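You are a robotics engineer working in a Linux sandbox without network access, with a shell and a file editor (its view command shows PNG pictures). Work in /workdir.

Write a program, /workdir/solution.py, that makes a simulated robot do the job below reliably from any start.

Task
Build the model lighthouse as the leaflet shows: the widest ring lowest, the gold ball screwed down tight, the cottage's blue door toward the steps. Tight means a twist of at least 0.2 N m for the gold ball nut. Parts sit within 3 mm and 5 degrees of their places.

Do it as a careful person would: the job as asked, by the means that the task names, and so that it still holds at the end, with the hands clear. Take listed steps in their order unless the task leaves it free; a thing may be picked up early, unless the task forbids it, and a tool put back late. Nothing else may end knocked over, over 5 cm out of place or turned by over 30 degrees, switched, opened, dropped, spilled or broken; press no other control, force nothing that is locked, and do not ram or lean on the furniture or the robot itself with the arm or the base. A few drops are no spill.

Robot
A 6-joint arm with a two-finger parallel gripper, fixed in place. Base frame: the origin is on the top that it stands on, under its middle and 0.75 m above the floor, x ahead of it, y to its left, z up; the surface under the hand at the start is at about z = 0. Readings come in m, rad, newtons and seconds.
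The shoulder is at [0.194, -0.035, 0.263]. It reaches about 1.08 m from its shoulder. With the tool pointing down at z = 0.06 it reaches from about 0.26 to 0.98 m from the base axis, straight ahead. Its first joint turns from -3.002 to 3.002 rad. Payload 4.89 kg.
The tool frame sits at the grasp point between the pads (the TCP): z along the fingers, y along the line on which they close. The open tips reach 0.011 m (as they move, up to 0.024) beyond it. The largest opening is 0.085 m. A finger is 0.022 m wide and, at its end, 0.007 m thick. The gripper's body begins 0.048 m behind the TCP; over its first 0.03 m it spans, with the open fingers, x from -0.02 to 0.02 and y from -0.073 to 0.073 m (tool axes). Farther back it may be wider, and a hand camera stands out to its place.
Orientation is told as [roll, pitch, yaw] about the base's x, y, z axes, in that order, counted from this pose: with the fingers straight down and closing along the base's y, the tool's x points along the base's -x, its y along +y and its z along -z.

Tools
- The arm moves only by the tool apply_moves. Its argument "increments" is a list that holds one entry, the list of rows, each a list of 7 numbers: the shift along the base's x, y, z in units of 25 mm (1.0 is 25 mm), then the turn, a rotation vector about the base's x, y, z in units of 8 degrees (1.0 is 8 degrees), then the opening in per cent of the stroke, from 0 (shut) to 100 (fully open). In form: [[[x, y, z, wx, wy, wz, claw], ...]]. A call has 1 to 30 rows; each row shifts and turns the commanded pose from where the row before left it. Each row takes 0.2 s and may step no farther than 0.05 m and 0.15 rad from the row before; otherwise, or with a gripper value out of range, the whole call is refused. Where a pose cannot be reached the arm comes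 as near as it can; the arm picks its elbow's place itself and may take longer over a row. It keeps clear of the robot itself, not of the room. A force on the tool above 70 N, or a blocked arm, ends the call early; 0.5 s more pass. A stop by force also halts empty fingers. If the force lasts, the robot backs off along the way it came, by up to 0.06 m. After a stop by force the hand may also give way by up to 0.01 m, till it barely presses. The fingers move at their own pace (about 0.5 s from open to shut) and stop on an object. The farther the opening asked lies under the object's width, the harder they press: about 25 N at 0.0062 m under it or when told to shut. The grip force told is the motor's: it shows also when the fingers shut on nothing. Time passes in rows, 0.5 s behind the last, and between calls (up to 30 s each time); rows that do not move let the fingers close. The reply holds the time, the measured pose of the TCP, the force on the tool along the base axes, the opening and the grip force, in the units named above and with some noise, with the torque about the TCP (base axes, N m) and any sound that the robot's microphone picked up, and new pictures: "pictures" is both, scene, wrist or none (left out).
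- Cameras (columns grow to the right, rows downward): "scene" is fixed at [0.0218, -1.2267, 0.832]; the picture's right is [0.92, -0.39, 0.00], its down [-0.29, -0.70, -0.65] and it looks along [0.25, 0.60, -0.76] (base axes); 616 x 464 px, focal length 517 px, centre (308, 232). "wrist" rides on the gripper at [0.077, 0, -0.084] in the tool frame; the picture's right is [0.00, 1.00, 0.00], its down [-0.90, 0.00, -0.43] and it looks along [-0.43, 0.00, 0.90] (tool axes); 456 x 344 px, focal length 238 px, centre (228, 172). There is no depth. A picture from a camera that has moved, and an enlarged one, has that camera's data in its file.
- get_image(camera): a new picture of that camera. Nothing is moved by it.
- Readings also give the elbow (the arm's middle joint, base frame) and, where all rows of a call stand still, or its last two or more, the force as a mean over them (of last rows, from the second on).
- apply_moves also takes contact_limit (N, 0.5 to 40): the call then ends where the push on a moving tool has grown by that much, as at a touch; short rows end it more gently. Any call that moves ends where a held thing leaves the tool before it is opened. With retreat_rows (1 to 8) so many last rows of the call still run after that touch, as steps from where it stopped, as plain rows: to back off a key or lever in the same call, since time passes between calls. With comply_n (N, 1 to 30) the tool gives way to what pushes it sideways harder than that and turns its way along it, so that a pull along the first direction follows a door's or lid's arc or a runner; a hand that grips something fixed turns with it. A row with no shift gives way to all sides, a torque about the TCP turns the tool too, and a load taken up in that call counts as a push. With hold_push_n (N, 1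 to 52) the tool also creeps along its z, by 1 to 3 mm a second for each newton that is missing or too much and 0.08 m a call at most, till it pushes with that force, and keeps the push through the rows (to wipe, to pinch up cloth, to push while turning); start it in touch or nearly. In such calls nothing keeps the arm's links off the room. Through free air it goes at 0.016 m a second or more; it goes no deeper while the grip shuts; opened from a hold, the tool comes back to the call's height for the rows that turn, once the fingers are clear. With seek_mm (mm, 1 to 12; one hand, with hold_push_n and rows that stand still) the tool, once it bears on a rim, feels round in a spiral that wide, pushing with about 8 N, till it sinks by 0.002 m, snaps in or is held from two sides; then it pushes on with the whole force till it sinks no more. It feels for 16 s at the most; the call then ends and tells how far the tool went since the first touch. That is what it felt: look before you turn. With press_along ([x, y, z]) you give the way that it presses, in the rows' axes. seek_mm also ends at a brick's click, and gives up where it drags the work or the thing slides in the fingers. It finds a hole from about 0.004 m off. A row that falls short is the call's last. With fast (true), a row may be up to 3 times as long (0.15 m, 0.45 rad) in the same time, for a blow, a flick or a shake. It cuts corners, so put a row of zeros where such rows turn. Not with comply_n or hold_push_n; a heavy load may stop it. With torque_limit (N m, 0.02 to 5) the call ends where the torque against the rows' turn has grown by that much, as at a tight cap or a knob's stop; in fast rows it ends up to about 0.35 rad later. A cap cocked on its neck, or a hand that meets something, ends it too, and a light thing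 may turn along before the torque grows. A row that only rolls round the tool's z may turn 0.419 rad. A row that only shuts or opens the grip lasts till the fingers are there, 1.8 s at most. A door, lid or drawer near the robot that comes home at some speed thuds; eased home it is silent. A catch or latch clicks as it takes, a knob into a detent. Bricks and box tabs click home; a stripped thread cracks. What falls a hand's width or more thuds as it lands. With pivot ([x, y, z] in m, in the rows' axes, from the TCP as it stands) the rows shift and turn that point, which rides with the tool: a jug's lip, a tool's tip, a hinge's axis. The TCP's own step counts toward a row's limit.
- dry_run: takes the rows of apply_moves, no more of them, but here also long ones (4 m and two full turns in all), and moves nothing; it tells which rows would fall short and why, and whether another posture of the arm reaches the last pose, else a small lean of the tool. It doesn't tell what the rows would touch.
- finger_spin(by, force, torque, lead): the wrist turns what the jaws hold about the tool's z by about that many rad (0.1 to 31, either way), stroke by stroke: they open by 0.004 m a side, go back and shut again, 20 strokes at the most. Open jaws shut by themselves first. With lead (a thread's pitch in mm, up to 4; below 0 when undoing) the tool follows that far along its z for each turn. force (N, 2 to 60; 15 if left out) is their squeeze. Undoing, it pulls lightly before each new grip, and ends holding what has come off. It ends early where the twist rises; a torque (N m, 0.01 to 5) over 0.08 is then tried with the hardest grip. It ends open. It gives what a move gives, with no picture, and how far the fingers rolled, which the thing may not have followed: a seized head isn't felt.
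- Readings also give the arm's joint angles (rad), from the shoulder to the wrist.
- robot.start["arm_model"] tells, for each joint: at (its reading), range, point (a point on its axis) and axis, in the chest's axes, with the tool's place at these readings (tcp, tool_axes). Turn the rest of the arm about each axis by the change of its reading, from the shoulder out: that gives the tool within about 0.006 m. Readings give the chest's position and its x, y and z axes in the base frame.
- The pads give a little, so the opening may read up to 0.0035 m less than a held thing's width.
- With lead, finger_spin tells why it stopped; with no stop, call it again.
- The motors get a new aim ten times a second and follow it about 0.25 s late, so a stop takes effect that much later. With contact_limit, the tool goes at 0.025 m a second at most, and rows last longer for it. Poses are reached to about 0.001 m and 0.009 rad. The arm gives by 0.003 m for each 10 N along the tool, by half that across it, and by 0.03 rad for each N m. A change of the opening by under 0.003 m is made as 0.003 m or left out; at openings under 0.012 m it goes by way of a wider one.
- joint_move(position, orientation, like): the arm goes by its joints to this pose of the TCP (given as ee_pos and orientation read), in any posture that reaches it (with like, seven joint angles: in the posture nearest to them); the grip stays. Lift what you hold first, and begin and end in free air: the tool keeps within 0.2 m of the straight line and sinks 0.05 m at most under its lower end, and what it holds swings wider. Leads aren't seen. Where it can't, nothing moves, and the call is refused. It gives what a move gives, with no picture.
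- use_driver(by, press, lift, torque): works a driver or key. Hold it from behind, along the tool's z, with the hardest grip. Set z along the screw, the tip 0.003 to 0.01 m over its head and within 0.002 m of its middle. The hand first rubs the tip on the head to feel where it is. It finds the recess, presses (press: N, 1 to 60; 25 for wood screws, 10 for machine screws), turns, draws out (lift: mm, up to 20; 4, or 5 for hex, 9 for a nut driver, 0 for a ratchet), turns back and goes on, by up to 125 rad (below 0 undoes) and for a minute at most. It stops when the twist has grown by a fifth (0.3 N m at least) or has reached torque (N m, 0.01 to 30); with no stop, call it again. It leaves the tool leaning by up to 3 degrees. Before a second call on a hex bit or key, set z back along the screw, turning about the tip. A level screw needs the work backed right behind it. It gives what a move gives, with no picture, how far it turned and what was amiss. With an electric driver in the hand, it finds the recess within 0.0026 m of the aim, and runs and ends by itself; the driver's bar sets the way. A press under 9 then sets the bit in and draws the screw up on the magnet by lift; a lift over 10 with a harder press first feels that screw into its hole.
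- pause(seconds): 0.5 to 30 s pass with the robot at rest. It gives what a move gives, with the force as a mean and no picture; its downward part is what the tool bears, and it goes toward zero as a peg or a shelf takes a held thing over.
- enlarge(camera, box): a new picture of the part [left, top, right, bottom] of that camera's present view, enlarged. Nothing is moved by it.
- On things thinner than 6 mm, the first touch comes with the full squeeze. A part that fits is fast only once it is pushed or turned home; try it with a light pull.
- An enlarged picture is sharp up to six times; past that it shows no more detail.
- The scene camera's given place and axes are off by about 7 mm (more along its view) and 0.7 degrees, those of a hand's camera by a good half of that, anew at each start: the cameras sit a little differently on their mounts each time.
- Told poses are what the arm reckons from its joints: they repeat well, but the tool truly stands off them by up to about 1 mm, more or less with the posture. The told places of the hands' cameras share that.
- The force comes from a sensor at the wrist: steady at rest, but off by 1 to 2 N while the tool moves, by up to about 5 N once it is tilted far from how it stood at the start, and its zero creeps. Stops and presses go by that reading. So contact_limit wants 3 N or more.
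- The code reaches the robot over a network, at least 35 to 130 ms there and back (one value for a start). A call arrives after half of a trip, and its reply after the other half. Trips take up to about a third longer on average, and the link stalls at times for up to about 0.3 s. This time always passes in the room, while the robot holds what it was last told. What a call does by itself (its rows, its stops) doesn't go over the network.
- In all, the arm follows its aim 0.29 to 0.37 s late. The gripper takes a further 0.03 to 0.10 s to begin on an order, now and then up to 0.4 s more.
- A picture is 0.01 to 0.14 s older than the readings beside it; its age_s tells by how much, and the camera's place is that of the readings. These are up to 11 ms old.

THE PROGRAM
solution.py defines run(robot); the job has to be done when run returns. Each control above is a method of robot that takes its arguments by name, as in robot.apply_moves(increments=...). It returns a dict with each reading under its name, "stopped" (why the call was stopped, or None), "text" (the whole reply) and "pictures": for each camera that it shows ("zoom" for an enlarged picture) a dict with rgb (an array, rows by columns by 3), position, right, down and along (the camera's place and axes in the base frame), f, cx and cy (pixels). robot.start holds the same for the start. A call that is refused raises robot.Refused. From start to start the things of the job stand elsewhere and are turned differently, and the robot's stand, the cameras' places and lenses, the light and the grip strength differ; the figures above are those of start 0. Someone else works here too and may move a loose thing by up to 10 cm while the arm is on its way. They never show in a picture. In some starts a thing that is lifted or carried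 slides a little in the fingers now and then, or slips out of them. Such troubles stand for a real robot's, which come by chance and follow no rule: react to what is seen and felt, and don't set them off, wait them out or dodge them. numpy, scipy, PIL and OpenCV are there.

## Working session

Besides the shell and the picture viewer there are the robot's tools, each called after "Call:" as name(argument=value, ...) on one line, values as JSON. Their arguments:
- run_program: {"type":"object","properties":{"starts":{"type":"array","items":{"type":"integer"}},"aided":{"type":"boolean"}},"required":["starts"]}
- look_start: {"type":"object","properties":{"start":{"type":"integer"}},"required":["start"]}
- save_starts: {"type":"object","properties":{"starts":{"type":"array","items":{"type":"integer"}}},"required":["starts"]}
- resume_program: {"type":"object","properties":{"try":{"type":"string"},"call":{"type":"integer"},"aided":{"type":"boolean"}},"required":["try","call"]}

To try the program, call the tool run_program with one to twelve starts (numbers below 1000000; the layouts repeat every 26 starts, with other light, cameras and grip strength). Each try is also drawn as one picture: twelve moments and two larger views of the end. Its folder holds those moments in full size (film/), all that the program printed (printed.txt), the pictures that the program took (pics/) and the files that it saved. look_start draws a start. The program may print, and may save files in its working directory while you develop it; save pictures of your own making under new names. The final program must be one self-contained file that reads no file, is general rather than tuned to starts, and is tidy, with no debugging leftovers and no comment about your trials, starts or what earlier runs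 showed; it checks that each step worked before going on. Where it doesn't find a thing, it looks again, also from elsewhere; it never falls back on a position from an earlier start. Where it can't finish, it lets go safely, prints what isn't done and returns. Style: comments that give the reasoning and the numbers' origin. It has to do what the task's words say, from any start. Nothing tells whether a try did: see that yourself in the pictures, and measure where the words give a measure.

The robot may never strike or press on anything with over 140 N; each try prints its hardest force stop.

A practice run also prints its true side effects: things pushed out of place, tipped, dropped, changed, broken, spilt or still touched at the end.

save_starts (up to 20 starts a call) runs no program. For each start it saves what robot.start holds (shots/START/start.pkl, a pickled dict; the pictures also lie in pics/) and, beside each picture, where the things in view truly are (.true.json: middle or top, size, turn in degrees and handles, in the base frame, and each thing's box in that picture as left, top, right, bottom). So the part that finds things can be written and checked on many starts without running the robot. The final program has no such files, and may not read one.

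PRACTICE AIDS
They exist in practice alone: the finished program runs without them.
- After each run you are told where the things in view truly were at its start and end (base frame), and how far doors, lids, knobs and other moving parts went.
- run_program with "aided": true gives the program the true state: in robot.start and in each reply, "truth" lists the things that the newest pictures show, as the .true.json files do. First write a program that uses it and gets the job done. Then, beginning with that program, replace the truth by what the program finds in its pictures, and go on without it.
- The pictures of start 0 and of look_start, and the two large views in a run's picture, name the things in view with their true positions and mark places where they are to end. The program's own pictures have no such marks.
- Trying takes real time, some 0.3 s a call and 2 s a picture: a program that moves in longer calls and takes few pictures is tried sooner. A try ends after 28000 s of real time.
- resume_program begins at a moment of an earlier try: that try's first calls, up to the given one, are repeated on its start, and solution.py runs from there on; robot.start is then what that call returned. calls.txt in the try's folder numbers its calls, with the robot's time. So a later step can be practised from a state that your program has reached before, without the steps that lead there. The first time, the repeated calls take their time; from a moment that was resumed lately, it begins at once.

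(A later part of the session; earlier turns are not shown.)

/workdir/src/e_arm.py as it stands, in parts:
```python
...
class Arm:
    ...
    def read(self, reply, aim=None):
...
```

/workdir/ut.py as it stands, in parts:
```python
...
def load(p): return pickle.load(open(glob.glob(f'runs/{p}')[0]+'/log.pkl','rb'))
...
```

```bash
cd /workdir && cat src/e_arm.py src/f_world.py src/g_plan.py
```

```text
# ----------------------------------------------------------------------------
# The arm. Link lengths and ranges are those of robot.start["arm_model"].
# ----------------------------------------------------------------------------

SHOULDER = np.array([0.06, 0.0, 0.2628])    # on the first joint's axis
UPPER_ARM, FOREARM, SIDEWAYS, WRIST, TOOL = 0.425, 0.392, 0.134, 0.1, 0.242
WRIST_GIRTH = 0.07                          # round the wrist's middle, its housings included
# A little inside the joints' ranges, and clear of the stretched elbow and the folded wrist.
# Below -1.9 rad of the first joint the elbow meets the post on the robot's stand.
JOINT_LOW = np.array([-1.85, -1.6, 0.25, -1.1, 0.45, -2.97])
JOINT_HIGH = np.array([2.9, 1.9, 2.75, 4.7, 2.7, 2.97])
STAND = Block(box((-160, 160), (-150, 150), (0, 60))).hull()


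def joints_for(tools):
    """The six joint angles, elbow up, for one pose or many; NaN where it is out of reach."""
    x, z = tools[..., :3, 0], tools[..., :3, 2]
    centre = tools[..., :3, 3] - TOOL * z - SHOULDER
    with np.errstate(invalid="ignore"):
        pan = (np.arctan2(centre[..., 1], centre[..., 0])
               - np.arcsin(SIDEWAYS / np.hypot(centre[..., 0], centre[..., 1])))
        out = np.stack([np.cos(pan), np.sin(pan), 0 * pan], -1)
        side = np.cross(UP, out)
        link = unit(np.cross(z, side))
        reach, rise = ((centre - WRIST * link) * out).sum(-1), (centre - WRIST * link)[..., 2]
        elbow = np.arccos((reach ** 2 + rise ** 2 - UPPER_ARM ** 2 - FOREARM ** 2) / (2 * UPPER_ARM * FOREARM))
    lift = np.arctan2(reach, rise) - np.arctan2(FOREARM * np.sin(elbow), UPPER_ARM + FOREARM * np.cos(elbow))
    bend = lift + elbow + wrap(np.pi / 2 - np.arctan2((link * out).sum(-1), link[..., 2]))
    twist = np.arccos(np.clip((z * side).sum(-1), -1, 1))
    roll = np.arctan2((np.cross(-link, x) * z).sum(-1), -(link * x).sum(-1))
    return np.stack([pan, lift, elbow, bend, twist, roll], -1)


def within_range(joints):
    return ((joints >= JOINT_LOW) & (joints <= JOINT_HIGH)).all(-1)


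def skeleton(joints):
    """The tool's pose, and balls (x, y, z, radius) that fill the arm's links."""
    pan, lift, elbow, bend, twist, roll = joints
    out, side = level(pan), level(pan + np.pi / 2)
    upper, fore, link = (np.sin(a) * out + np.cos(a) * UP
                         for a in (lift, lift + elbow, lift + elbow - bend + np.pi / 2))
    z = np.cos(twist) * side + np.sin(twist) * np.cross(side, link)
    x = -np.cos(roll) * link - np.sin(roll) * np.cross(z, link)
    knee = SHOULDER + UPPER_ARM * upper
    end = knee + FOREARM * fore
    centre = end + SIDEWAYS * side + WRIST * link
    links = [(SHOULDER + 0.5 * UPPER_ARM * upper + 0.138 * side, knee + 0.138 * side, 0.065),
             (knee + 0.007 * side, knee + 0.1 * fore, 0.06), (knee + 0.007 * side, end + 0.007 * side, 0.04),
             (end - 0.02 * side, end + SIDEWAYS * side, 0.048),
             (centre - (WRIST + 0.025) * link, centre, 0.048), (centre - 0.025 * z, centre + 0.05 * z, 0.048)]
    balls = [np.c_[np.linspace(a, b, n), np.full(n, radius)] for a, b, radius in links
             for n in [int(np.linalg.norm(b - a) / 0.03) + 2]]
    return pose(np.c_[x, np.cross(z, x), z], centre + TOOL * z), np.vstack(balls)


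def effort(a, b):
    """How many rows the step between two poses needs: a row may go 0.05 m and 0.15 rad."""
    far, turned = gap(a, b)
    return max(far / 0.045, turned / 0.135)


def joint_path(start, goal):
    """Poses a row apart along which the joints turn evenly, with a gentle start and end."""
    first, last = joints_for(start), joints_for(goal)
    shares = np.linspace(0, 1, 21)
    poses = [skeleton(first + s * (last - first))[0] for s in shares]
    done = np.r_[0, np.cumsum([effort(a, b) for a, b in zip(poses, poses[1:])])] + 1e-9 * shares
    speeds = np.r_[0.5, np.ones(max(int(np.ceil(done[-1])) - 1, 0)), 0.5]
    marks = np.interp(np.cumsum(speeds) / speeds.sum() * done[-1], done, shares)
    return [skeleton(first + s * (last - first))[0] for s in marks]


class Mishap(Exception):
    """A step went wrong; it may be tried again after a new look."""


class Blocked(Mishap):
    """The arm could not get to a pose."""


class Lost(Mishap):
    """The whole table has been looked over in vain."""


class Arm:
    """The robot's controls, in terms of tool poses.

    `tool` is the measured pose and `aim` the commanded one, from which rows are counted."""

    def __init__(self, robot):
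        self.robot = robot
        self.asked_opening, self.holding = robot.start["opening"], False
        self.read(robot.start)

    def read(self, reply, aim=None):
        rot = Rotation.from_euler("xyz", reply["orientation"]).as_matrix() @ DOWNWARD
        self.tool, self.opening, self.reply = pose(rot, reply["ee_pos"]), reply["opening"], reply
        # The arm halts up to 1 mm from its aim, anew each time, and ignores smaller corrections. So the
        # aim is only drawn toward the reading by a part, which takes out what a stop has left of an offset.
        if aim is None or reply["stopped"] or effort(aim, self.tool) > 0.15:
            self.aim = self.tool
        else:
            self.aim = nudged(aim, 0.2 * step_between(aim, self.tool))
        # The fingers stop on what they hold, short of the opening asked.
        if self.holding and (self.opening < self.asked_opening + 1.5 * MM or "left the tool" in str(reply["stopped"])):
            self.holding = False
            raise Mishap("it slipped out of the fingers")
        return reply["stopped"]

    def follow(self, poses, rest=1, **options):
        """Go through these poses and stand still for `rest` rows. Returns why it stopped, if it did."""
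        poses = poses + poses[-1:] * rest
        claw = min(100 * self.asked_opening / STROKE, 100)
        for first in range(0, len(poses), 30):
            some = poses[first:first + 30]
            rows = [(step_between(a, b) / np.repeat([0.025, 8 * DEG], 3)).tolist() + [claw]
                    for a, b in zip([self.aim] + some, some)]
            stopped = self.read(self.robot.apply_moves(increments=[rows], **options), some[-1])
            if stopped or effort(self.tool, some[-1]) > 0.5:
                return stopped or "the pose is out of reach"
        return None

    def line(self, goal, speed=0.1, **options):
        """A straight move at that speed (m/s); a row lasts 0.2 s."""
        step = step_between(self.aim, goal)
        count = int(max(np.linalg.norm(step[:3]) / (0.2 * speed), effort(self.aim, goal))) + 1
        return self.follow([nudged(self.aim, step * k / count) for k in range(1, count + 1)], **options)

    def open_to(self, opening):
        self.asked_opening, self.holding = float(np.clip(opening, 0, STROKE)), False
        self.follow([self.aim], rest=0)

    def grip(self, width, excess):
        """Shut with the full force, and tell whether something of that width, or up to `excess` more, is held.

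        The pads give by up to 3.5 mm, so a right grip reads a little under the width."""
        self.open_to(width - 10 * MM)
        self.holding = width - 4.5 * MM < self.opening < width + excess
        return self.holding

    def touch_down(self, goal, force):
        """Go slowly toward the goal until the tool touches something. Tells whether it did.

        The force reading jumps by 2 N as the arm moves, so a touch counts when it is felt at rest too."""
        for _ in range(3):
            before = self.reply["ft_force"][2]
            if not self.line(goal, contact_limit=force):
                return False
            if self.reply["ft_force"][2] > before + 1.5:
                break
        return True

    def spin(self, **options):
        """Screw with the wrist, stroke by stroke; it ends with the fingers open. Returns why it stopped."""
        self.holding = False
        stopped = self.read(self.robot.finger_spin(**options))
        self.asked_opening = self.opening
        return stopped

    def feel_down(self, width):
        """Press down lightly and feel round in a spiral (mm) until the held part sinks in."""
        self.follow([self.aim] * 5, hold_push_n=6, seek_mm=width, press_along=[0, 0, -1])
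        self.aim = self.tool
        return self.reply["stopped"]


# ----------------------------------------------------------------------------
# What stands where, and which poses and ways are clear
# ----------------------------------------------------------------------------

# Between its stops the hand keeps above any part that may lie somewhere unseen: 33 mm and a board.
STRAYS = Hull(UP[None], np.array([0.041]), 0 * UP, np.inf)


class World:
    AMPLE = 0.03        # clearances are only told up to this
    OVERHANG = 0.095    # how far the hand may stand out over the border: its half width and 2 cm

    def __init__(self):
        self.rock = None
        self.loose = {}             # kind -> pose on the table
        self.built = []             # kinds that sit on the rock
        self.boards = []
        self.leaflet = None
        self.border = None          # the sides of the area that the kit takes up
        self.failed = []            # tool poses that the arm could not get to
        self.held = None            # (kind, its pose in the tool's frame)

    def seat(self, kind):
        return self.rock @ kind.seat

    def over_seat(self, kind, spot):
        return np.linalg.norm((spot - self.seat(kind)[:3, 3])[:2]) < 0.02 and spot[2] > kind.seat[2, 3]

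    def floors(self, spot):
        """The heights at which a thing can lie near the spot."""
        due = PARTS[len(self.built)]
        if self.over_seat(due, spot):
            return (due.seat[2, 3], due.seat[2, 3] + 5 * MM)
        on_rock = ROCK_HULLS[0].at(self.rock).distance(np.r_[spot[:2], 0.02]) < 0.01
        return (0.0, BOARD_TOP, ROCK_TOP * MM)[:2 + bool(on_rock)]

    def draw_border(self):
        """The convex area round the kit and the robot. What stands outside it is not known."""
        points = [SHOULDER] + [where[:3, 3] for where in self.loose.values()]
        points += [apply(self.rock, ROCK.shape.middle) + 0.13 * level(a) for a in np.arange(12) * 30 * DEG]
        points += [corner for where in self.boards for corner in apply(where, BOARD.shape.outer)]
        points += list(apply(self.leaflet, [-0.21 * EY, 0.21 * EY]))
        self.border = ConvexHull(np.array(points)[:, :2]).equations

    def beyond_border(self, points):
        if self.border is None:
            return np.zeros(points.shape[:-1])
        return (points[..., :2] @ self.border[:, :2].T + self.border[:, 2]).max(-1)

    def overhang(self, tools):
        """How far hand or wrist stand out over the border, at one pose or many."""
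        corners = self.beyond_border(HAND_CORNERS @ np.swapaxes(tools[..., :3, :], -1, -2)).max(-1)
        return np.maximum(corners, self.beyond_border(tools[..., :3, 3] - TOOL * tools[..., :3, 2]) + WRIST_GIRTH)

    def allows(self, tools):
        """Which of the poses are in reach, over the known area, and unlike those that have failed."""
        joints = joints_for(tools)
        out = within_range(joints) & (self.overhang(tools) < self.OVERHANG)
        for failed in self.failed:
            out &= np.abs(joints - joints_for(failed)).max(-1) > 0.2
        return out

    def hulls(self, without=()):
        out = [STAND] + [BOARD.shape.hull.at(where) for where in self.boards if BOARD not in without]
        out += [kind.shape.hull.at(where) for kind, where in self.loose.items() if kind not in without]
        out += [kind.shape.hull.at(self.seat(kind)) for kind in self.built if kind not in without]
        if self.rock is not None and ROCK not in without:
            out += [hull.at(self.rock) for hull in ROCK_HULLS]
        if self.leaflet is not None and LEAFLET not in without:
            out.append(LEAFLET_BODY.hull().at(self.leaflet))
        return out

    def room_at(self, balls, hulls):
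        """The free room round each ball (x, y, z, radius)."""
        points, radius = balls[:, :3], balls[:, 3]
        room = np.minimum(points[:, 2], self.AMPLE + radius)
        for hull in hulls:
            near = ((points - hull.middle) ** 2).sum(1) < (hull.radius + self.AMPLE + radius) ** 2
            if near.any():
                room[near] = np.minimum(room[near], hull.distance(points[near]))
        return room - radius

    def rough_room(self, tools, opening, hulls):
        """An upper bound of the hand's clearance at many poses at once."""
        rough = hand(opening).rough
        points = rough[:, :3] @ tools[:, :3, :3].transpose(0, 2, 1) + tools[:, None, :3, 3]
        balls = np.c_[points.reshape(-1, 3), np.tile(rough[:, 3], len(tools))]
        return self.room_at(balls, hulls).reshape(len(tools), -1).min(1)

    def room(self, tool, opening, hulls, laden=False):
        """The clearance of hand and arm (the arm with 10 mm to spare), and of the load if asked."""
        joints = joints_for(tool)
        if np.isnan(joints).any():
            return -1.0
        fine = hand(opening).fine
        balls = [np.c_[apply(tool, fine[:, :3]), fine[:, 3]], skeleton(joints)[1] + [0, 0, 0, 10 * MM]]
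        if laden and self.held:
            kind, inside = self.held
            balls.append(np.c_[apply(tool @ inside, kind.shape.skin), np.zeros(len(kind.shape.skin))])
        return float(self.room_at(np.vstack(balls), hulls).min())

    @staticmethod
    def raised(tool, height):
        """The pose lifted to that height, and drawn in toward the base if the arm needs it."""
        inward = unit((SHOULDER - tool[:3, 3]) * [1, 1, 0])
        for pull in np.arange(0, 0.3, 0.03):
            out = shifted(tool, max(height - tool[2, 3], 0) * UP + pull * inward)
            if within_range(joints_for(out)):
                return out
        return tool

    def route(self, start, goal, opening):
        """Poses from start to goal that keep 15 mm clear, or less where the two ends do."""
        hulls = self.hulls() + [STRAYS]
        ends = [(end[:3, 3], self.room(end, opening, hulls, True) - 1.5 * MM) for end in (start, goal)]
        overhang = max(self.OVERHANG, self.overhang(start)) + 0.05      # the way bulges beyond its ends

        def clear(tool):
            needed = min(15 * MM, *(room + 0.1 * np.linalg.norm(tool[:3, 3] - at) for at, room in ends))
            return self.overhang(tool) < overhang and self.room(tool, opening, hulls, True) >= needed

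        legs = {}

        def leg(a, b):
            key = a.tobytes() + b.tobytes()
            if key not in legs:
                path = joint_path(a, b) if effort(a, b) > 1e-3 else []
                halves = [skeleton((joints_for(p) + joints_for(q)) / 2)[0] for p, q in zip([a] + path, path)]
                legs[key] = path if all(map(clear, path + halves)) else None
            return legs[key]

        def ways():
            yield []
            for height in (max(start[2, 3], goal[2, 3]), 0.16, 0.3, 0.38):
                up, over = self.raised(start, height), self.raised(goal, height)
                yield from ([up], [over], [up, over])
            # Failing these, by way of any poses near the two ends.
            scatter = np.random.default_rng(0).normal(size=(2, 60, 6)) * [0.2, 0.25, 0.35, 0.3, 0.3, 0.4]
            near = []
            for end, steps in zip((start, goal), scatter):
                tools = [skeleton(joints)[0] for joints in joints_for(end) + steps]
                near.append([tool for tool in tools if tool[2, 3] > end[2, 3] and self.allows(tool)
                             and clear(tool) and leg(end, tool)][:8])
            yield from itertools.product(*near)

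        for way in ways():
            stops = [start, *way, goal]
            if all(leg(a, b) is not None for a, b in zip(stops, stops[1:])):
                # A still row at each stop keeps the lagging arm from cutting the corner.
                paths = [leg(a, b) for a, b in zip(stops, stops[1:])]
                return [tool for path in paths for tool in path + path[-1:]]
        return None


# ----------------------------------------------------------------------------
# Choosing a grip that suits both the place where a part lies and where it goes
# ----------------------------------------------------------------------------

LIFT = 0.045        # over the tallest part (33 mm) and a board
OVERHEAD = 0.03     # a part is carried in this far above what guides it
BACK_OFF = 0.05
# Poses are good to about 1 mm, so a grip should have that much room. Failing that the fingers may
# seem to graze something by as much, as they only get there slowly and stop at a touch.
ROOMY, GRAZING = 0.9 * MM, -MM


def entry_of(kind):
    """How far above its seat a part first meets what guides it: the plinth, the walls or the rod."""
    return {COTTAGE: 7 * MM, COTTAGE_ROOF: 6 * MM}.get(kind, ROD_TOP * MM - kind.seat[2, 3])


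def leeway_of(kind):
    """A part that seems to stand less than this above its seat is down.

    It is half the height at which it can be caught on the plinth, the walls or the rod's end.
    What is well down the rod falls the rest of the way."""
    return {COTTAGE: 3, COTTAGE_ROOF: 3, NUT: 2}.get(kind, 7) * MM


def discomfort(joints):
    """Prefers a bent elbow, and a wrist that is neither folded nor near the end of its roll."""
    elbow, twist, roll = joints[..., 2], joints[..., 4], np.abs(joints[..., 5])
    return (3 * np.maximum(0.6 - elbow, 0) + 0.3 * np.abs(twist - np.pi / 2)
            + 0.15 * roll + 1.5 * np.maximum(roll - 2.4, 0))


class Stance:
    """A tool pose at which the fingers shut or open, and the opening that there is room for."""

    def __init__(self, cost, tool=None, opening=None):
        self.cost, self.tool, self.opening = cost, tool, opening


def best_stance(world, tools, width, rise, hulls, needed, limit=np.inf, leaving=False):
    """The best of these tool poses, each with the upright way of height `rise` above it and the `needed` room."""
    best = Stance(limit)
    tools = tools[tools[:, 2, 2] < 0.1]
    above = tools.copy()
    above[:, 2, 3] += rise
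    joints, joints_above = joints_for(tools), joints_for(above)
    usable = world.allows(tools) & world.allows(above) & (np.abs(joints - joints_above).max(1) < 1.5)
    tools, costs = tools[usable], np.maximum(discomfort(joints), discomfort(joints_above))[usable]
    if not len(tools) or costs.min() >= limit:
        return best

    def tightness(room):
        """Up to 4 mm, more room is better."""
        return np.where(room < needed, np.inf, 0.12 * np.maximum(4 - room / MM, 0) ** 2)

    least = costs + tightness(world.rough_room(tools, width, hulls))
    for k in np.argsort(least):
        if least[k] >= best.cost:
            break
        way = [shifted(tools[k], h * UP) for h in np.r_[0, np.arange(15 * MM, rise, 0.04), rise]]
        if leaving:
            way.append(shifted(tools[k], -BACK_OFF * tools[k][:3, 2]))
        shut = world.room(tools[k], width, hulls)
        for play, price in ((6 * MM, 0), (2.5 * MM, 0.8)):
            room = shut
            for tool in way:
                if costs[k] + price + tightness(room) < best.cost:
                    room = min(room, world.room(tool, width + 2 * play, hulls))
            if costs[k] + price + tightness(room) < best.cost:
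                best = Stance(costs[k] + price + float(tightness(room)), tools[k], width + 2 * play)
    return best


def plan_move(world, kind, goals, rise, grips, needed, skew):
    """The best (grip, stance for taking) by which the part can go to one of the goals, or None.

    With `skew` the hand stands turned by that much about the upright, and twists the part square as it shuts."""
    hulls, where = world.hulls(without=[kind]), world.loose[kind]
    sources = turned_about(where, middle_of(kind, where), skew * UP) @ kind.alike
    best, lowest = None, 9.0        # dearer than this, a move is too doubtful to try
    for grip in grips:
        if grip.flaw >= lowest:
            break
        # The fingers close nearly level, so that neither has to get under the part.
        takes, puts = (tools[np.abs(tools[:, 2, 1]) < slope] for tools, slope in
                       ((sources @ grip.tool, 0.55), (goals @ grip.tool, 0.1)))
        width = grip.width + 4 * PAD_HALF_WIDTH * abs(np.sin(skew))
        take = best_stance(world, takes, width, LIFT, hulls, needed, lowest - grip.flaw)
        if take.tool is not None and take.opening <= STROKE:
            put = best_stance(world, puts, grip.width, rise, hulls, needed, lowest - grip.flaw - take.cost, True)
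            if put.tool is not None:
                best, lowest = (grip, take), grip.flaw + take.cost + put.cost
    return best


def free_spots(world, kind, near):
    """Up to four bare places in easy reach, on the table or a board; roomy and near ones first."""
    spots = np.array([SHOULDER * [1, 1, 0] + r * level(a) for r in np.arange(0.42, 0.78, 0.02)
                      for a in np.arange(-np.pi, np.pi, 0.04)])
    usable, room = world.beyond_border(spots) < -0.04, np.full(len(spots), 0.14)
    for where in world.boards:
        outside = beyond_board(where, spots)
        spots[outside < 0, 2] = BOARD_TOP
        usable &= np.abs(outside) > kind.shape.radius + 0.01
    for hull in world.hulls(without=[BOARD, kind]):
        room = np.minimum(room, hull.distance(spots + 4 * MM * UP))
    usable &= room > kind.shape.radius + 0.03
    out = []
    for k in np.argsort(np.linalg.norm(spots - near, axis=1) - 6 * room):
        if usable[k] and all(np.linalg.norm(spots[k] - other) > 0.1 for other in out):
            out.append(spots[k])
    return out[:4]


def resting_poses(kind, rest, spot):
    """All the ways in which the part can lie on that side at the spot."""
    spins = ALL_ROUND[:1] if kind.round and abs(rest[2]) > 0.99 else ALL_ROUND[::2]
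    return np.array([kind.resting(spin[:3, :3] @ swing(rest, -UP), spot, spot[2]) @ alike
                     for spin in spins for alike in kind.alike])
```

```bash
cd /workdir && cat > w8.py <<'E'
exec(open('bl.py').read())
L=load('020_start63')
last={}
for e in L['log']:
    for t in e['truth'] or []:
        if t['name'] in('white cottage','cottage roof','grey model rock','round red roof') and 170<e['n']<230:
            print(e['n'],e['stack'][:3],t['name'],t['centre'],t.get('yaw'),t.get('tilt'))
for n,name,kw,r in L['calls']:
    if 188<=n<=208:
        print(n,name,{k:(v if k!='increments' else len(v[0])) for k,v in kw.items()},r.get('time'),r.get('ee_pos'),r.get('orientation'),r.get('ft_force'),r.get('stopped'), r.get('joint angles'))
E
OMP_NUM_THREADS=1 timeout 100 python3 w8.py; grep -h "heard" runs/020_*/notes.txt | sort | uniq -c | sort -rn | head -40
```

```text
174 ['zoom', 'look', 'sits'] grey model rock [0.242, -0.615, 0.112] -106.0 0
174 ['zoom', 'look', 'sits'] round red roof [0.303, -0.889, 0.019] 20.0 0
174 ['zoom', 'look', 'sits'] white cottage [0.244, -0.667, 0.039] -106.0 0
174 ['zoom', 'look', 'sits'] cottage roof [0.244, -0.667, 0.065] -106.0 0
176 ['zoom', 'look', 'sits'] grey model rock [0.242, -0.615, 0.112] -106.0 0
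176 ['zoom', 'look', 'sits'] round red roof [0.303, -0.889, 0.019] 20.0 0
176 ['zoom', 'look', 'sits'] white cottage [0.244, -0.667, 0.039] -106.0 0
176 ['zoom', 'look', 'sits'] cottage roof [0.244, -0.667, 0.065] -106.0 0
178 ['whole', 'glance', 'inspect'] grey model rock [0.242, -0.615, 0.112] -106.0 0
178 ['whole', 'glance', 'inspect'] round red roof [0.303, -0.889, 0.019] 20.0 0
178 ['whole', 'glance', 'inspect'] white cottage [0.244, -0.667, 0.039] -106.0 0
178 ['whole', 'glance', 'inspect'] cottage roof [0.244, -0.667, 0.065] -106.0 0
179 ['zoom', 'inspect', 'insp'] grey model rock [0.242, -0.615, 0.112] -106.0 0
179 ['zoom', 'inspect', 'insp'] round red roof [0.303, -0.889, 0.019] 20.0 0
179 ['zoom', 'inspect', 'insp'] white cottage [0.244, -0.667, 0.039] -106.0 0
179 ['zoom', 'inspect', 'insp'] cottage roof [0.244, -0.667, 0.065] -106.0 0
181 ['zoom', 'look', 'inspect'] grey model rock [0.242, -0.615, 0.112] -106.0 0
181 ['zoom', 'look', 'inspect'] round red roof [0.303, -0.889, 0.019] 20.0 0
181 ['zoom', 'look', 'inspect'] white cottage [0.244, -0.667, 0.039] -106.0 0
181 ['zoom', 'look', 'inspect'] cottage roof [0.244, -0.667, 0.065] -106.0 0
184 ['zoom', 'take', 'fetch'] grey model rock [0.242, -0.615, 0.112] -106.0 0
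184 ['zoom', 'take', 'fetch'] round red roof [0.303, -0.889, 0.019] 20.0 0
184 ['zoom', 'take', 'fetch'] white cottage [0.244, -0.667, 0.039] -106.0 0
184 ['zoom', 'take', 'fetch'] cottage roof [0.244, -0.667, 0.065] -106.0 0
188 ['zoom', 'see', '__init__'] grey model rock [0.242, -0.615, 0.112] -106.0 0
188 ['zoom', 'see', '__init__'] round red roof [0.303, -0.889, 0.019] 20.0 0
188 ['zoom', 'see', '__init__'] white cottage [0.244, -0.667, 0.039] -106.0 0
188 ['zoom', 'see', '__init__'] cottage roof [0.244, -0.667, 0.065] -106.0 0
190 ['zoom', 'see', 'slid'] grey model rock [0.242, -0.615, 0.112] -106.0 0
190 ['zoom', 'see', 'slid'] round red roof [0.303, -0.889, 0.019] 20.0 0
190 ['zoom', 'see', 'slid'] white cottage [0.244, -0.667, 0.039] -106.0 0
190 ['zoom', 'see', 'slid'] cottage roof [0.244, -0.667, 0.065] -106.0 0
192 ['zoom', 'look', 'sight'] grey model rock [0.242, -0.615, 0.112] -106.0 0
192 ['zoom', 'look', 'sight'] round red roof [0.303, -0.889, 0.019] 20.0 0
192 ['zoom', 'look', 'sight'] white cottage [0.244, -0.667, 0.039] -106.0 0
192 ['zoom', 'look', 'sight'] cottage roof [0.244, -0.667, 0.065] -106.0 0
194 ['zoom', 'look', 'sight'] grey model rock [0.242, -0.615, 0.112] -106.0 0
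194 ['zoom', 'look', 'sight'] round red roof [0.303, -0.889, 0.019] 20.0 0
194 ['zoom', 'look', 'sight'] white cottage [0.244, -0.667, 0.039] -106.0 0
194 ['zoom', 'look', 'sight'] cottage roof [0.244, -0.667, 0.065] -106.0 0
196 ['zoom', 'see', 'slid'] grey model rock [0.242, -0.615, 0.112] -106.0 0
196 ['zoom', 'see', 'slid'] round red roof [0.303, -0.889, 0.019] 20.0 0
196 ['zoom', 'see', 'slid'] white cottage [0.244, -0.667, 0.039] -106.0 0
196 ['zoom', 'see', 'slid'] cottage roof [0.244, -0.667, 0.065] -106.0 0
198 ['zoom', 'see', 'slid'] grey model rock [0.242, -0.615, 0.112] -106.0 0
198 ['zoom', 'see', 'slid'] round red roof [0.303, -0.889, 0.019] 20.0 0
198 ['zoom', 'see', 'slid'] white cottage [0.244, -0.667, 0.039] -106.0 0
198 ['zoom', 'see', 'slid'] cottage roof [0.244, -0.667, 0.065] -106.0 0
202 ['zoom', 'see', 'slid'] grey model rock [0.242, -0.615, 0.112] -107.0 0
202 ['zoom', 'see', 'slid'] round red roof [0.303, -0.889, 0.019] 20.0 0
202 ['zoom', 'see', 'slid'] white cottage [0.244, -0.667, 0.039] -107.0 0
202 ['zoom', 'see', 'slid'] cottage roof [0.244, -0.667, 0.065] -106.0 0
210 ['zoom', 'look', 'sits'] grey model rock [0.242, -0.615, 0.112] -107.0 0
210 ['zoom', 'look', 'sits'] round red roof [0.307, -0.892, 0.019] 26.0 0
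210 ['zoom', 'look', 'sits'] white cottage [0.256, -0.773, 0.015] 104.0 180
210 ['zoom', 'look', 'sits'] cottage roof [0.26, -1.015, 0.016] 124.0 141
212 ['zoom', 'look', 'sits'] grey model rock [0.242, -0.615, 0.112] -107.0 0
212 ['zoom', 'look', 'sits'] round red roof [0.307, -0.892, 0.019] 26.0 0
212 ['zoom', 'look', 'sits'] white cottage [0.256, -0.773, 0.015] 104.0 180
212 ['zoom', 'look', 'sits'] cottage roof [0.26, -1.015, 0.016] 124.0 141
214 ['whole', 'glance', 'inspect'] grey model rock [0.242, -0.615, 0.112] -107.0 0
214 ['whole', 'glance', 'inspect'] round red roof [0.307, -0.892, 0.019] 26.0 0
214 ['whole', 'glance', 'inspect'] white cottage [0.256, -0.773, 0.015] 104.0 180
214 ['whole', 'glance', 'inspect'] cottage roof [0.26, -1.015, 0.016] 124.0 141
215 ['zoom', 'inspect', 'insp'] grey model rock [0.242, -0.615, 0.112] -107.0 0
215 ['zoom', 'inspect', 'insp'] round red roof [0.307, -0.892, 0.019] 26.0 0
215 ['zoom', 'inspect', 'insp'] white cottage [0.256, -0.773, 0.015] 104.0 180
215 ['zoom', 'inspect', 'insp'] cottage roof [0.26, -1.015, 0.016] 124.0 141
217 ['zoom', 'look', 'inspect'] grey model rock [0.242, -0.615, 0.112] -107.0 0
217 ['zoom', 'look', 'inspect'] round red roof [0.307, -0.892, 0.019] 26.0 0
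217 ['zoom', 'look', 'inspect'] white cottage [0.256, -0.773, 0.015] 104.0 180
217 ['zoom', 'look', 'inspect'] cottage roof [0.26, -1.015, 0.016] 124.0 141
220 ['zoom', 'take', 'fetch'] grey model rock [0.242, -0.615, 0.112] -107.0 0
220 ['zoom', 'take', 'fetch'] round red roof [0.307, -0.892, 0.019] 26.0 0
220 ['zoom', 'take', 'fetch'] white cottage [0.256, -0.773, 0.015] 104.0 180
220 ['zoom', 'take', 'fetch'] cottage roof [0.26, -1.015, 0.016] 124.0 141
224 ['zoom', 'see', '__init__'] grey model rock [0.242, -0.615, 0.112] -107.0 0
224 ['zoom', 'see', '__init__'] round red roof [0.307, -0.892, 0.019] 26.0 0
224 ['zoom', 'see', '__init__'] white cottage [0.256, -0.773, 0.015] 104.0 180
224 ['zoom', 'see', '__init__'] cottage roof [0.26, -1.015, 0.016] 124.0 141
226 ['zoom', 'see', 'slid'] grey model rock [0.242, -0.615, 0.112] -107.0 0
226 ['zoom', 'see', 'slid'] round red roof [0.307, -0.892, 0.019] 26.0 0
226 ['zoom', 'see', 'slid'] white cottage [0.256, -0.773, 0.015] 104.0 180
226 ['zoom', 'see', 'slid'] cottage roof [0.26, -1.015, 0.016] 124.0 141
228 ['zoom', 'look', 'sight'] grey model rock [0.242, -0.615, 0.112] -107.0 0
228 ['zoom', 'look', 'sight'] round red roof [0.307, -0.892, 0.019] 26.0 0
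228 ['zoom', 'look', 'sight'] white cottage [0.256, -0.773, 0.015] 104.0 180
228 ['zoom', 'look', 'sight'] cottage roof [0.26, -1.015, 0.016] 124.0 141
188 enlarge {'camera': 'wrist', 'box': [122.52157155872685, 139.6616441721381, 328.2577986665066, 294.86616637625264]} None None None None None None
189 apply_moves {'increments': 4} 365.1 [0.4008, -0.3886, 0.0816] [0.002, -0.613, -1.119] [0.4, -0.9, 0.2] None [-1.112, 0.606, 0.0, 2.443, 3.66, 1.574, 0.005]
190 enlarge {'camera': 'wrist', 'box': [121.88697223657394, 139.93709382220558, 327.7569238006421, 295.2424958793097]} None None None None None None
191 apply_moves {'increments': 17} 369.5 [0.1987, -0.6139, 0.2906] [0.003, -0.613, -1.336] [0.2, -1.0, 0.1] None [-1.63, 0.199, 0.0, 2.054, 2.843, 1.4, -0.244]
192 enlarge {'camera': 'wrist', 'box': [279.86950094978096, 19.592443445321464, 452.97418319586546, 150.1801861923677]} None None None None None None
193 apply_moves {'increments': 7} 371.8 [0.3525, -0.5768, 0.2903] [0.003, -0.613, -1.336] [0.3, -0.9, 0.2] None [-1.304, 0.251, 0.0, 1.991, 2.855, 1.587, 0.026]
194 enlarge {'camera': 'wrist', 'box': [0.0, 22.469350695819415, 173.90693195331718, 153.66229936235692]} None None None None None None
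195 apply_moves {'increments': 5} 373.7 [0.2693, -0.5659, 0.2805] [0.003, -0.613, -1.336] [0.8, -1.0, 0.3] None [-1.475, 0.168, 0.0, 2.131, 2.906, 1.489, -0.113]
196 enlarge {'camera': 'wrist', 'box': [121.88697223657378, 139.9370938222056, 327.7569238006422, 295.2424958793099]} None None None None None None
197 apply_moves {'increments': 3, 'contact_limit': 5} 375.9 [0.2694, -0.5658, 0.2577] [0.003, -0.613, -1.336] [0.2, -1.5, 0.7] None [-1.475, 0.211, 0.0, 2.155, 2.974, 1.489, -0.113]
198 enlarge {'camera': 'wrist', 'box': [121.88697223657383, 139.93709382220544, 327.7569238006421, 295.2424958793096]} None None None None None None
199 apply_moves {'increments': 9, 'contact_limit': 5} 377.6 [0.2693, -0.5657, 0.2503] [0.0, -0.616, -1.334] [-0.2, -1.6, 0.1] stopped in row 1: the force on the tool changed by as much as was asked; the commanded pose now lies on the row's line, as far along as the tool got [-1.473, 0.227, 0.0, 2.164, 3.002, 1.491, -0.115]
200 apply_moves {'increments': 9, 'contact_limit': 5} 379.3 [0.2684, -0.5654, 0.2349] [0.0, -0.612, -1.334] [-1.1, 1.6, -0.9] stopped in row 2: the force on the tool changed by as much as was asked; the commanded pose now lies on the row's line, as far along as the tool got [-1.477, 0.258, 0.0, 2.178, 3.044, 1.489, -0.117]
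201 apply_moves {'increments': 8, 'contact_limit': 5} 381.7 [0.269, -0.5654, 0.2031] [0.0, -0.616, -1.333] [-1.4, 0.1, -0.5] stopped in row 3: the force on the tool changed by as much as was asked; the commanded pose now lies on the row's line, as far along as the tool got [-1.475, 0.332, 0.0, 2.201, 3.143, 1.489, -0.115]
202 enlarge {'camera': 'wrist', 'box': [121.88697223657394, 139.93709382220558, 327.7569238006421, 295.2424958793097]} None None None None None None
203 apply_moves {'increments': 6, 'hold_push_n': 6, 'seek_mm': 3, 'press_along': [0, 0, -1]} 394.8 [0.2691, -0.5655, 0.1572] [0.0, -0.616, -1.333] [-2.3, 2.8, 2.9] None [-1.475, 0.447, 0.0, 2.22, 3.278, 1.489, -0.115]
204 apply_moves {'increments': 4, 'contact_limit': 5} 398.0 [0.2692, -0.5657, 0.1046] [0.002, -0.618, -1.335] [-0.3, -1.0, 1.7] stopped in row 4: the force on the tool changed by as much as was asked; the commanded pose now lies on the row's line, as far along as the tool got [-1.475, 0.592, 0.0, 2.224, 3.428, 1.489, -0.113]
205 apply_moves {'increments': 2, 'contact_limit': 5} 399.1 [0.2692, -0.5657, 0.1046] [0.002, -0.618, -1.335] [0.1, -1.5, 1.5] stopped in row 2: the force on the tool changed by as much as was asked; the commanded pose now lies on the row's line, as far along as the tool got [-1.475, 0.592, 0.0, 2.224, 3.428, 1.489, -0.113]
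206 apply_moves {'increments': 2, 'contact_limit': 5} 400.1 [0.2692, -0.5657, 0.1044] [0.002, -0.618, -1.335] [0.3, -2.0, 1.7] stopped in row 2: the force on the tool changed by as much as was asked; the commanded pose now lies on the row's line, as far along as the tool got [-1.475, 0.592, 0.0, 2.224, 3.43, 1.489, -0.113]
207 apply_moves {'increments': 1} 401.2 [0.2693, -0.5657, 0.1044] [0.002, -0.618, -1.335] [0.0, -1.3, 0.3] None [-1.475, 0.592, 0.0, 2.224, 3.428, 1.489, -0.113]
208 apply_moves {'increments': 4} 402.8 [0.2625, -0.5375, 0.1449] [0.002, -0.618, -1.335] [0.3, -1.2, 0.4] None [-1.484, 0.443, 0.0, 2.306, 3.36, 1.484, -0.122]
      1    #491 ['heard: thud']
      1    #456 ['heard: thud']
      1    #449 ['heard: thud']
      1    #203 ['heard: thud']
```

```bash
cd /workdir && cat > w9.py <<'E'
import glob,re
for f in sorted(glob.glob('runs/0[12][09]_start*/notes.txt')):
    if '010_' in f: continue
    cur=None; seq=[]; out=[]
    for l in open(f):
        if l.startswith('=='):
            if len(seq)>1: out.append((cur,seq))
            cur=l[3:].split(' call')[0]; seq=[]
        m=re.match(r'  (down|seek) (.*)left (\S+) (\[.*?\]) (\[.*?\])',l)
        if m: seq.append(f"{m[1][0]}{m[3]}"+(f"({m[2].strip()[:28]})" if m[1]=='seek' and m[2].strip() else ''))
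    if len(seq)>1: out.append((cur,seq))
    print(f[5:-10])
    for c,s in out: print('    ',c,' '.join(s))
E
python3 w9.py
```

```text
019_start104
     widest white ring d199.5 s185.3(it sank and bears again, or ) d184.8 s105.8 d0.4
     wide red ring d173.1 s159.2(it sank and bears again, or ) d158.9 s79.2 d0.3
     middle white ring d147.9 s133.7(it sank and bears again, or ) d133.7 s53.7 d4.2
     lens d15.4 s2.9(it sank and bears again, or ) d2.5
019_start107
     widest white ring d185.7 s105.7 d0.9
     wide red ring d159.4 s94.6 d0.6
     middle white ring d147.5 s136.5(it sank and bears again, or ) d132.2 s52.5 d0.9
     narrow red ring d107.3 s31.5 d0.1
     gallery d69.7 s1.4 d0.2
019_start124
     lens d49.2 s3.0(it sank and bears again, or ) d3.0
     gold ball nut d2.2 s1.9 d1.9
019_start125
019_start53
     widest white ring d200.2 s186.3(it sank and bears again, or ) d186.3 s115.5 d1.4
     wide red ring d160.1 s80.3 d0.9
     middle white ring d118.3 s42.0 d1.7
     gallery d68.4 s26.8 d0.4
019_start65
     widest white ring d200.5 s120.1 d1.5
     middle white ring d148.8 s134.8(it sank and bears again, or ) d2.2
     gallery d22.8 s2.1(it sank and bears again, or ) d2.1
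     gold ball nut d2.4 s3.8 d5.6 s2.0(it sank and bears again, or ) d1.9
020_start107
     widest white ring d185.6 s106.1 d0.8
     wide red ring d173.5 s160.1(it sank and bears again, or ) d159.7 s102.1 d2.7
     narrow red ring d107.3 s32.1 d0.3
     narrowest white ring d82.5 s6.0 d1.3
     gallery d60.7 s1.6(it sank and bears again, or ) d1.5
020_start125
     wide red ring d163.1 s84.0 d0.3
     middle white ring d146.9 s133.7(it sank and bears again, or ) d21.6 s-0.9 d-0.8
     narrow red ring d107.4 s29.8 d1.0
     lens d8.6 s0.9(it sank and bears again, or ) d0.8
     gold ball nut d4.9 s0.0(it sank and bears again, or ) d0.0
020_start56
     lens d9.5 s1.9(it sank and bears again, or ) d1.9
020_start59
     widest white ring d182.0 s103.0 d1.1
     middle white ring d147.9 s133.7(it sank and bears again, or ) d133.6 s53.9 d1.1
     gallery d68.9 s2.4 d2.1
     lens d39.0 s3.4 d2.8
020_start62
     widest white ring d199.9 s185.9(it sank and bears again, or ) d185.9 s105.3 d1.1
     wide red ring d171.1 s98.8 d0.3
     middle white ring d148.1 s68.2 d1.7
     narrow red ring d11.7 s1.1(it sank and bears again, or ) d0.9
     gallery d54.8 s-0.3(it sank and bears again, or ) d-0.2
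020_start63
     widest white ring d185.9 s106.2 d1.1
     wide red ring d160.0 s79.9 d0.6
     middle white ring d99.9 s54.0 d1.2
     narrow red ring d119.3 s41.8 d1.8
     gallery d69.7 s1.6(it sank and bears again, or ) d1.6
     round roof d31.1 s19.1(it sank and bears again, or ) d-0.5
020_start64
     middle white ring d147.1 s133.3(it sank and bears again, or ) d0.2
     narrowest white ring d95.8 s15.6 d0.7
     lens d47.3 s1.4(it sank and bears again, or ) d1.3
     round roof d30.5 s0.2(it sank and bears again, or ) d0.2
     gold ball nut d2.6 s-2.2(it sank and bears again, or ) d-2.2
020_start69
     widest white ring d186.3 s121.5 d3.3
     wide red ring d158.5 s93.2 d-0.7
     middle white ring d133.7 s53.3 d0.8
     narrow red ring d105.1 s30.1 d-1.9
     gold ball nut d5.1 s0.7(it sank and bears again, or ) d0.7
020_start70
     widest white ring d200.0 s186.7(it sank and bears again, or ) d1.9
     wide red ring d159.0 s96.5 d0.1
     middle white ring d38.4 s0.7(it sank and bears again, or ) d0.7
     narrow red ring d120.4 s44.7 d-1.0
     gallery d55.3 s0.3(it sank and bears again, or ) d0.3
020_start71
     widest white ring d178.4 s145.1 d0.4
     wide red ring d98.4 s32.3 d-0.4
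     middle white ring d138.5 s61.6 d1.6
     narrow red ring d106.5 s29.1 d-0.6
     gallery d55.8 s1.0(it sank and bears again, or ) d0.9
020_start74
     widest white ring d199.3 s119.4 d0.5
     wide red ring d114.0 s33.7 d0.8
     middle white ring d146.7 s67.2 d0.6
     narrow red ring d94.9 s15.4 d0.6
     gallery d70.5 s1.2 d1.2
020_start76
     widest white ring d109.2 s73.3 d0.2
     wide red ring d158.7 s95.2 d-0.7
     middle white ring d130.9 s52.7 d0.8
     narrow red ring d105.6 s31.1 d-1.6
     narrowest white ring d81.7 s9.2 d0.8
     gallery d53.2 s-1.7(it sank and bears again, or ) d-1.7
     gold ball nut d5.0 s4.8 d4.6 s4.5 d4.6 s-9.9(it sank and bears again, or ) d-4.9 d2.8 s-1.7(it sank and bears again, or ) d-1.7
```

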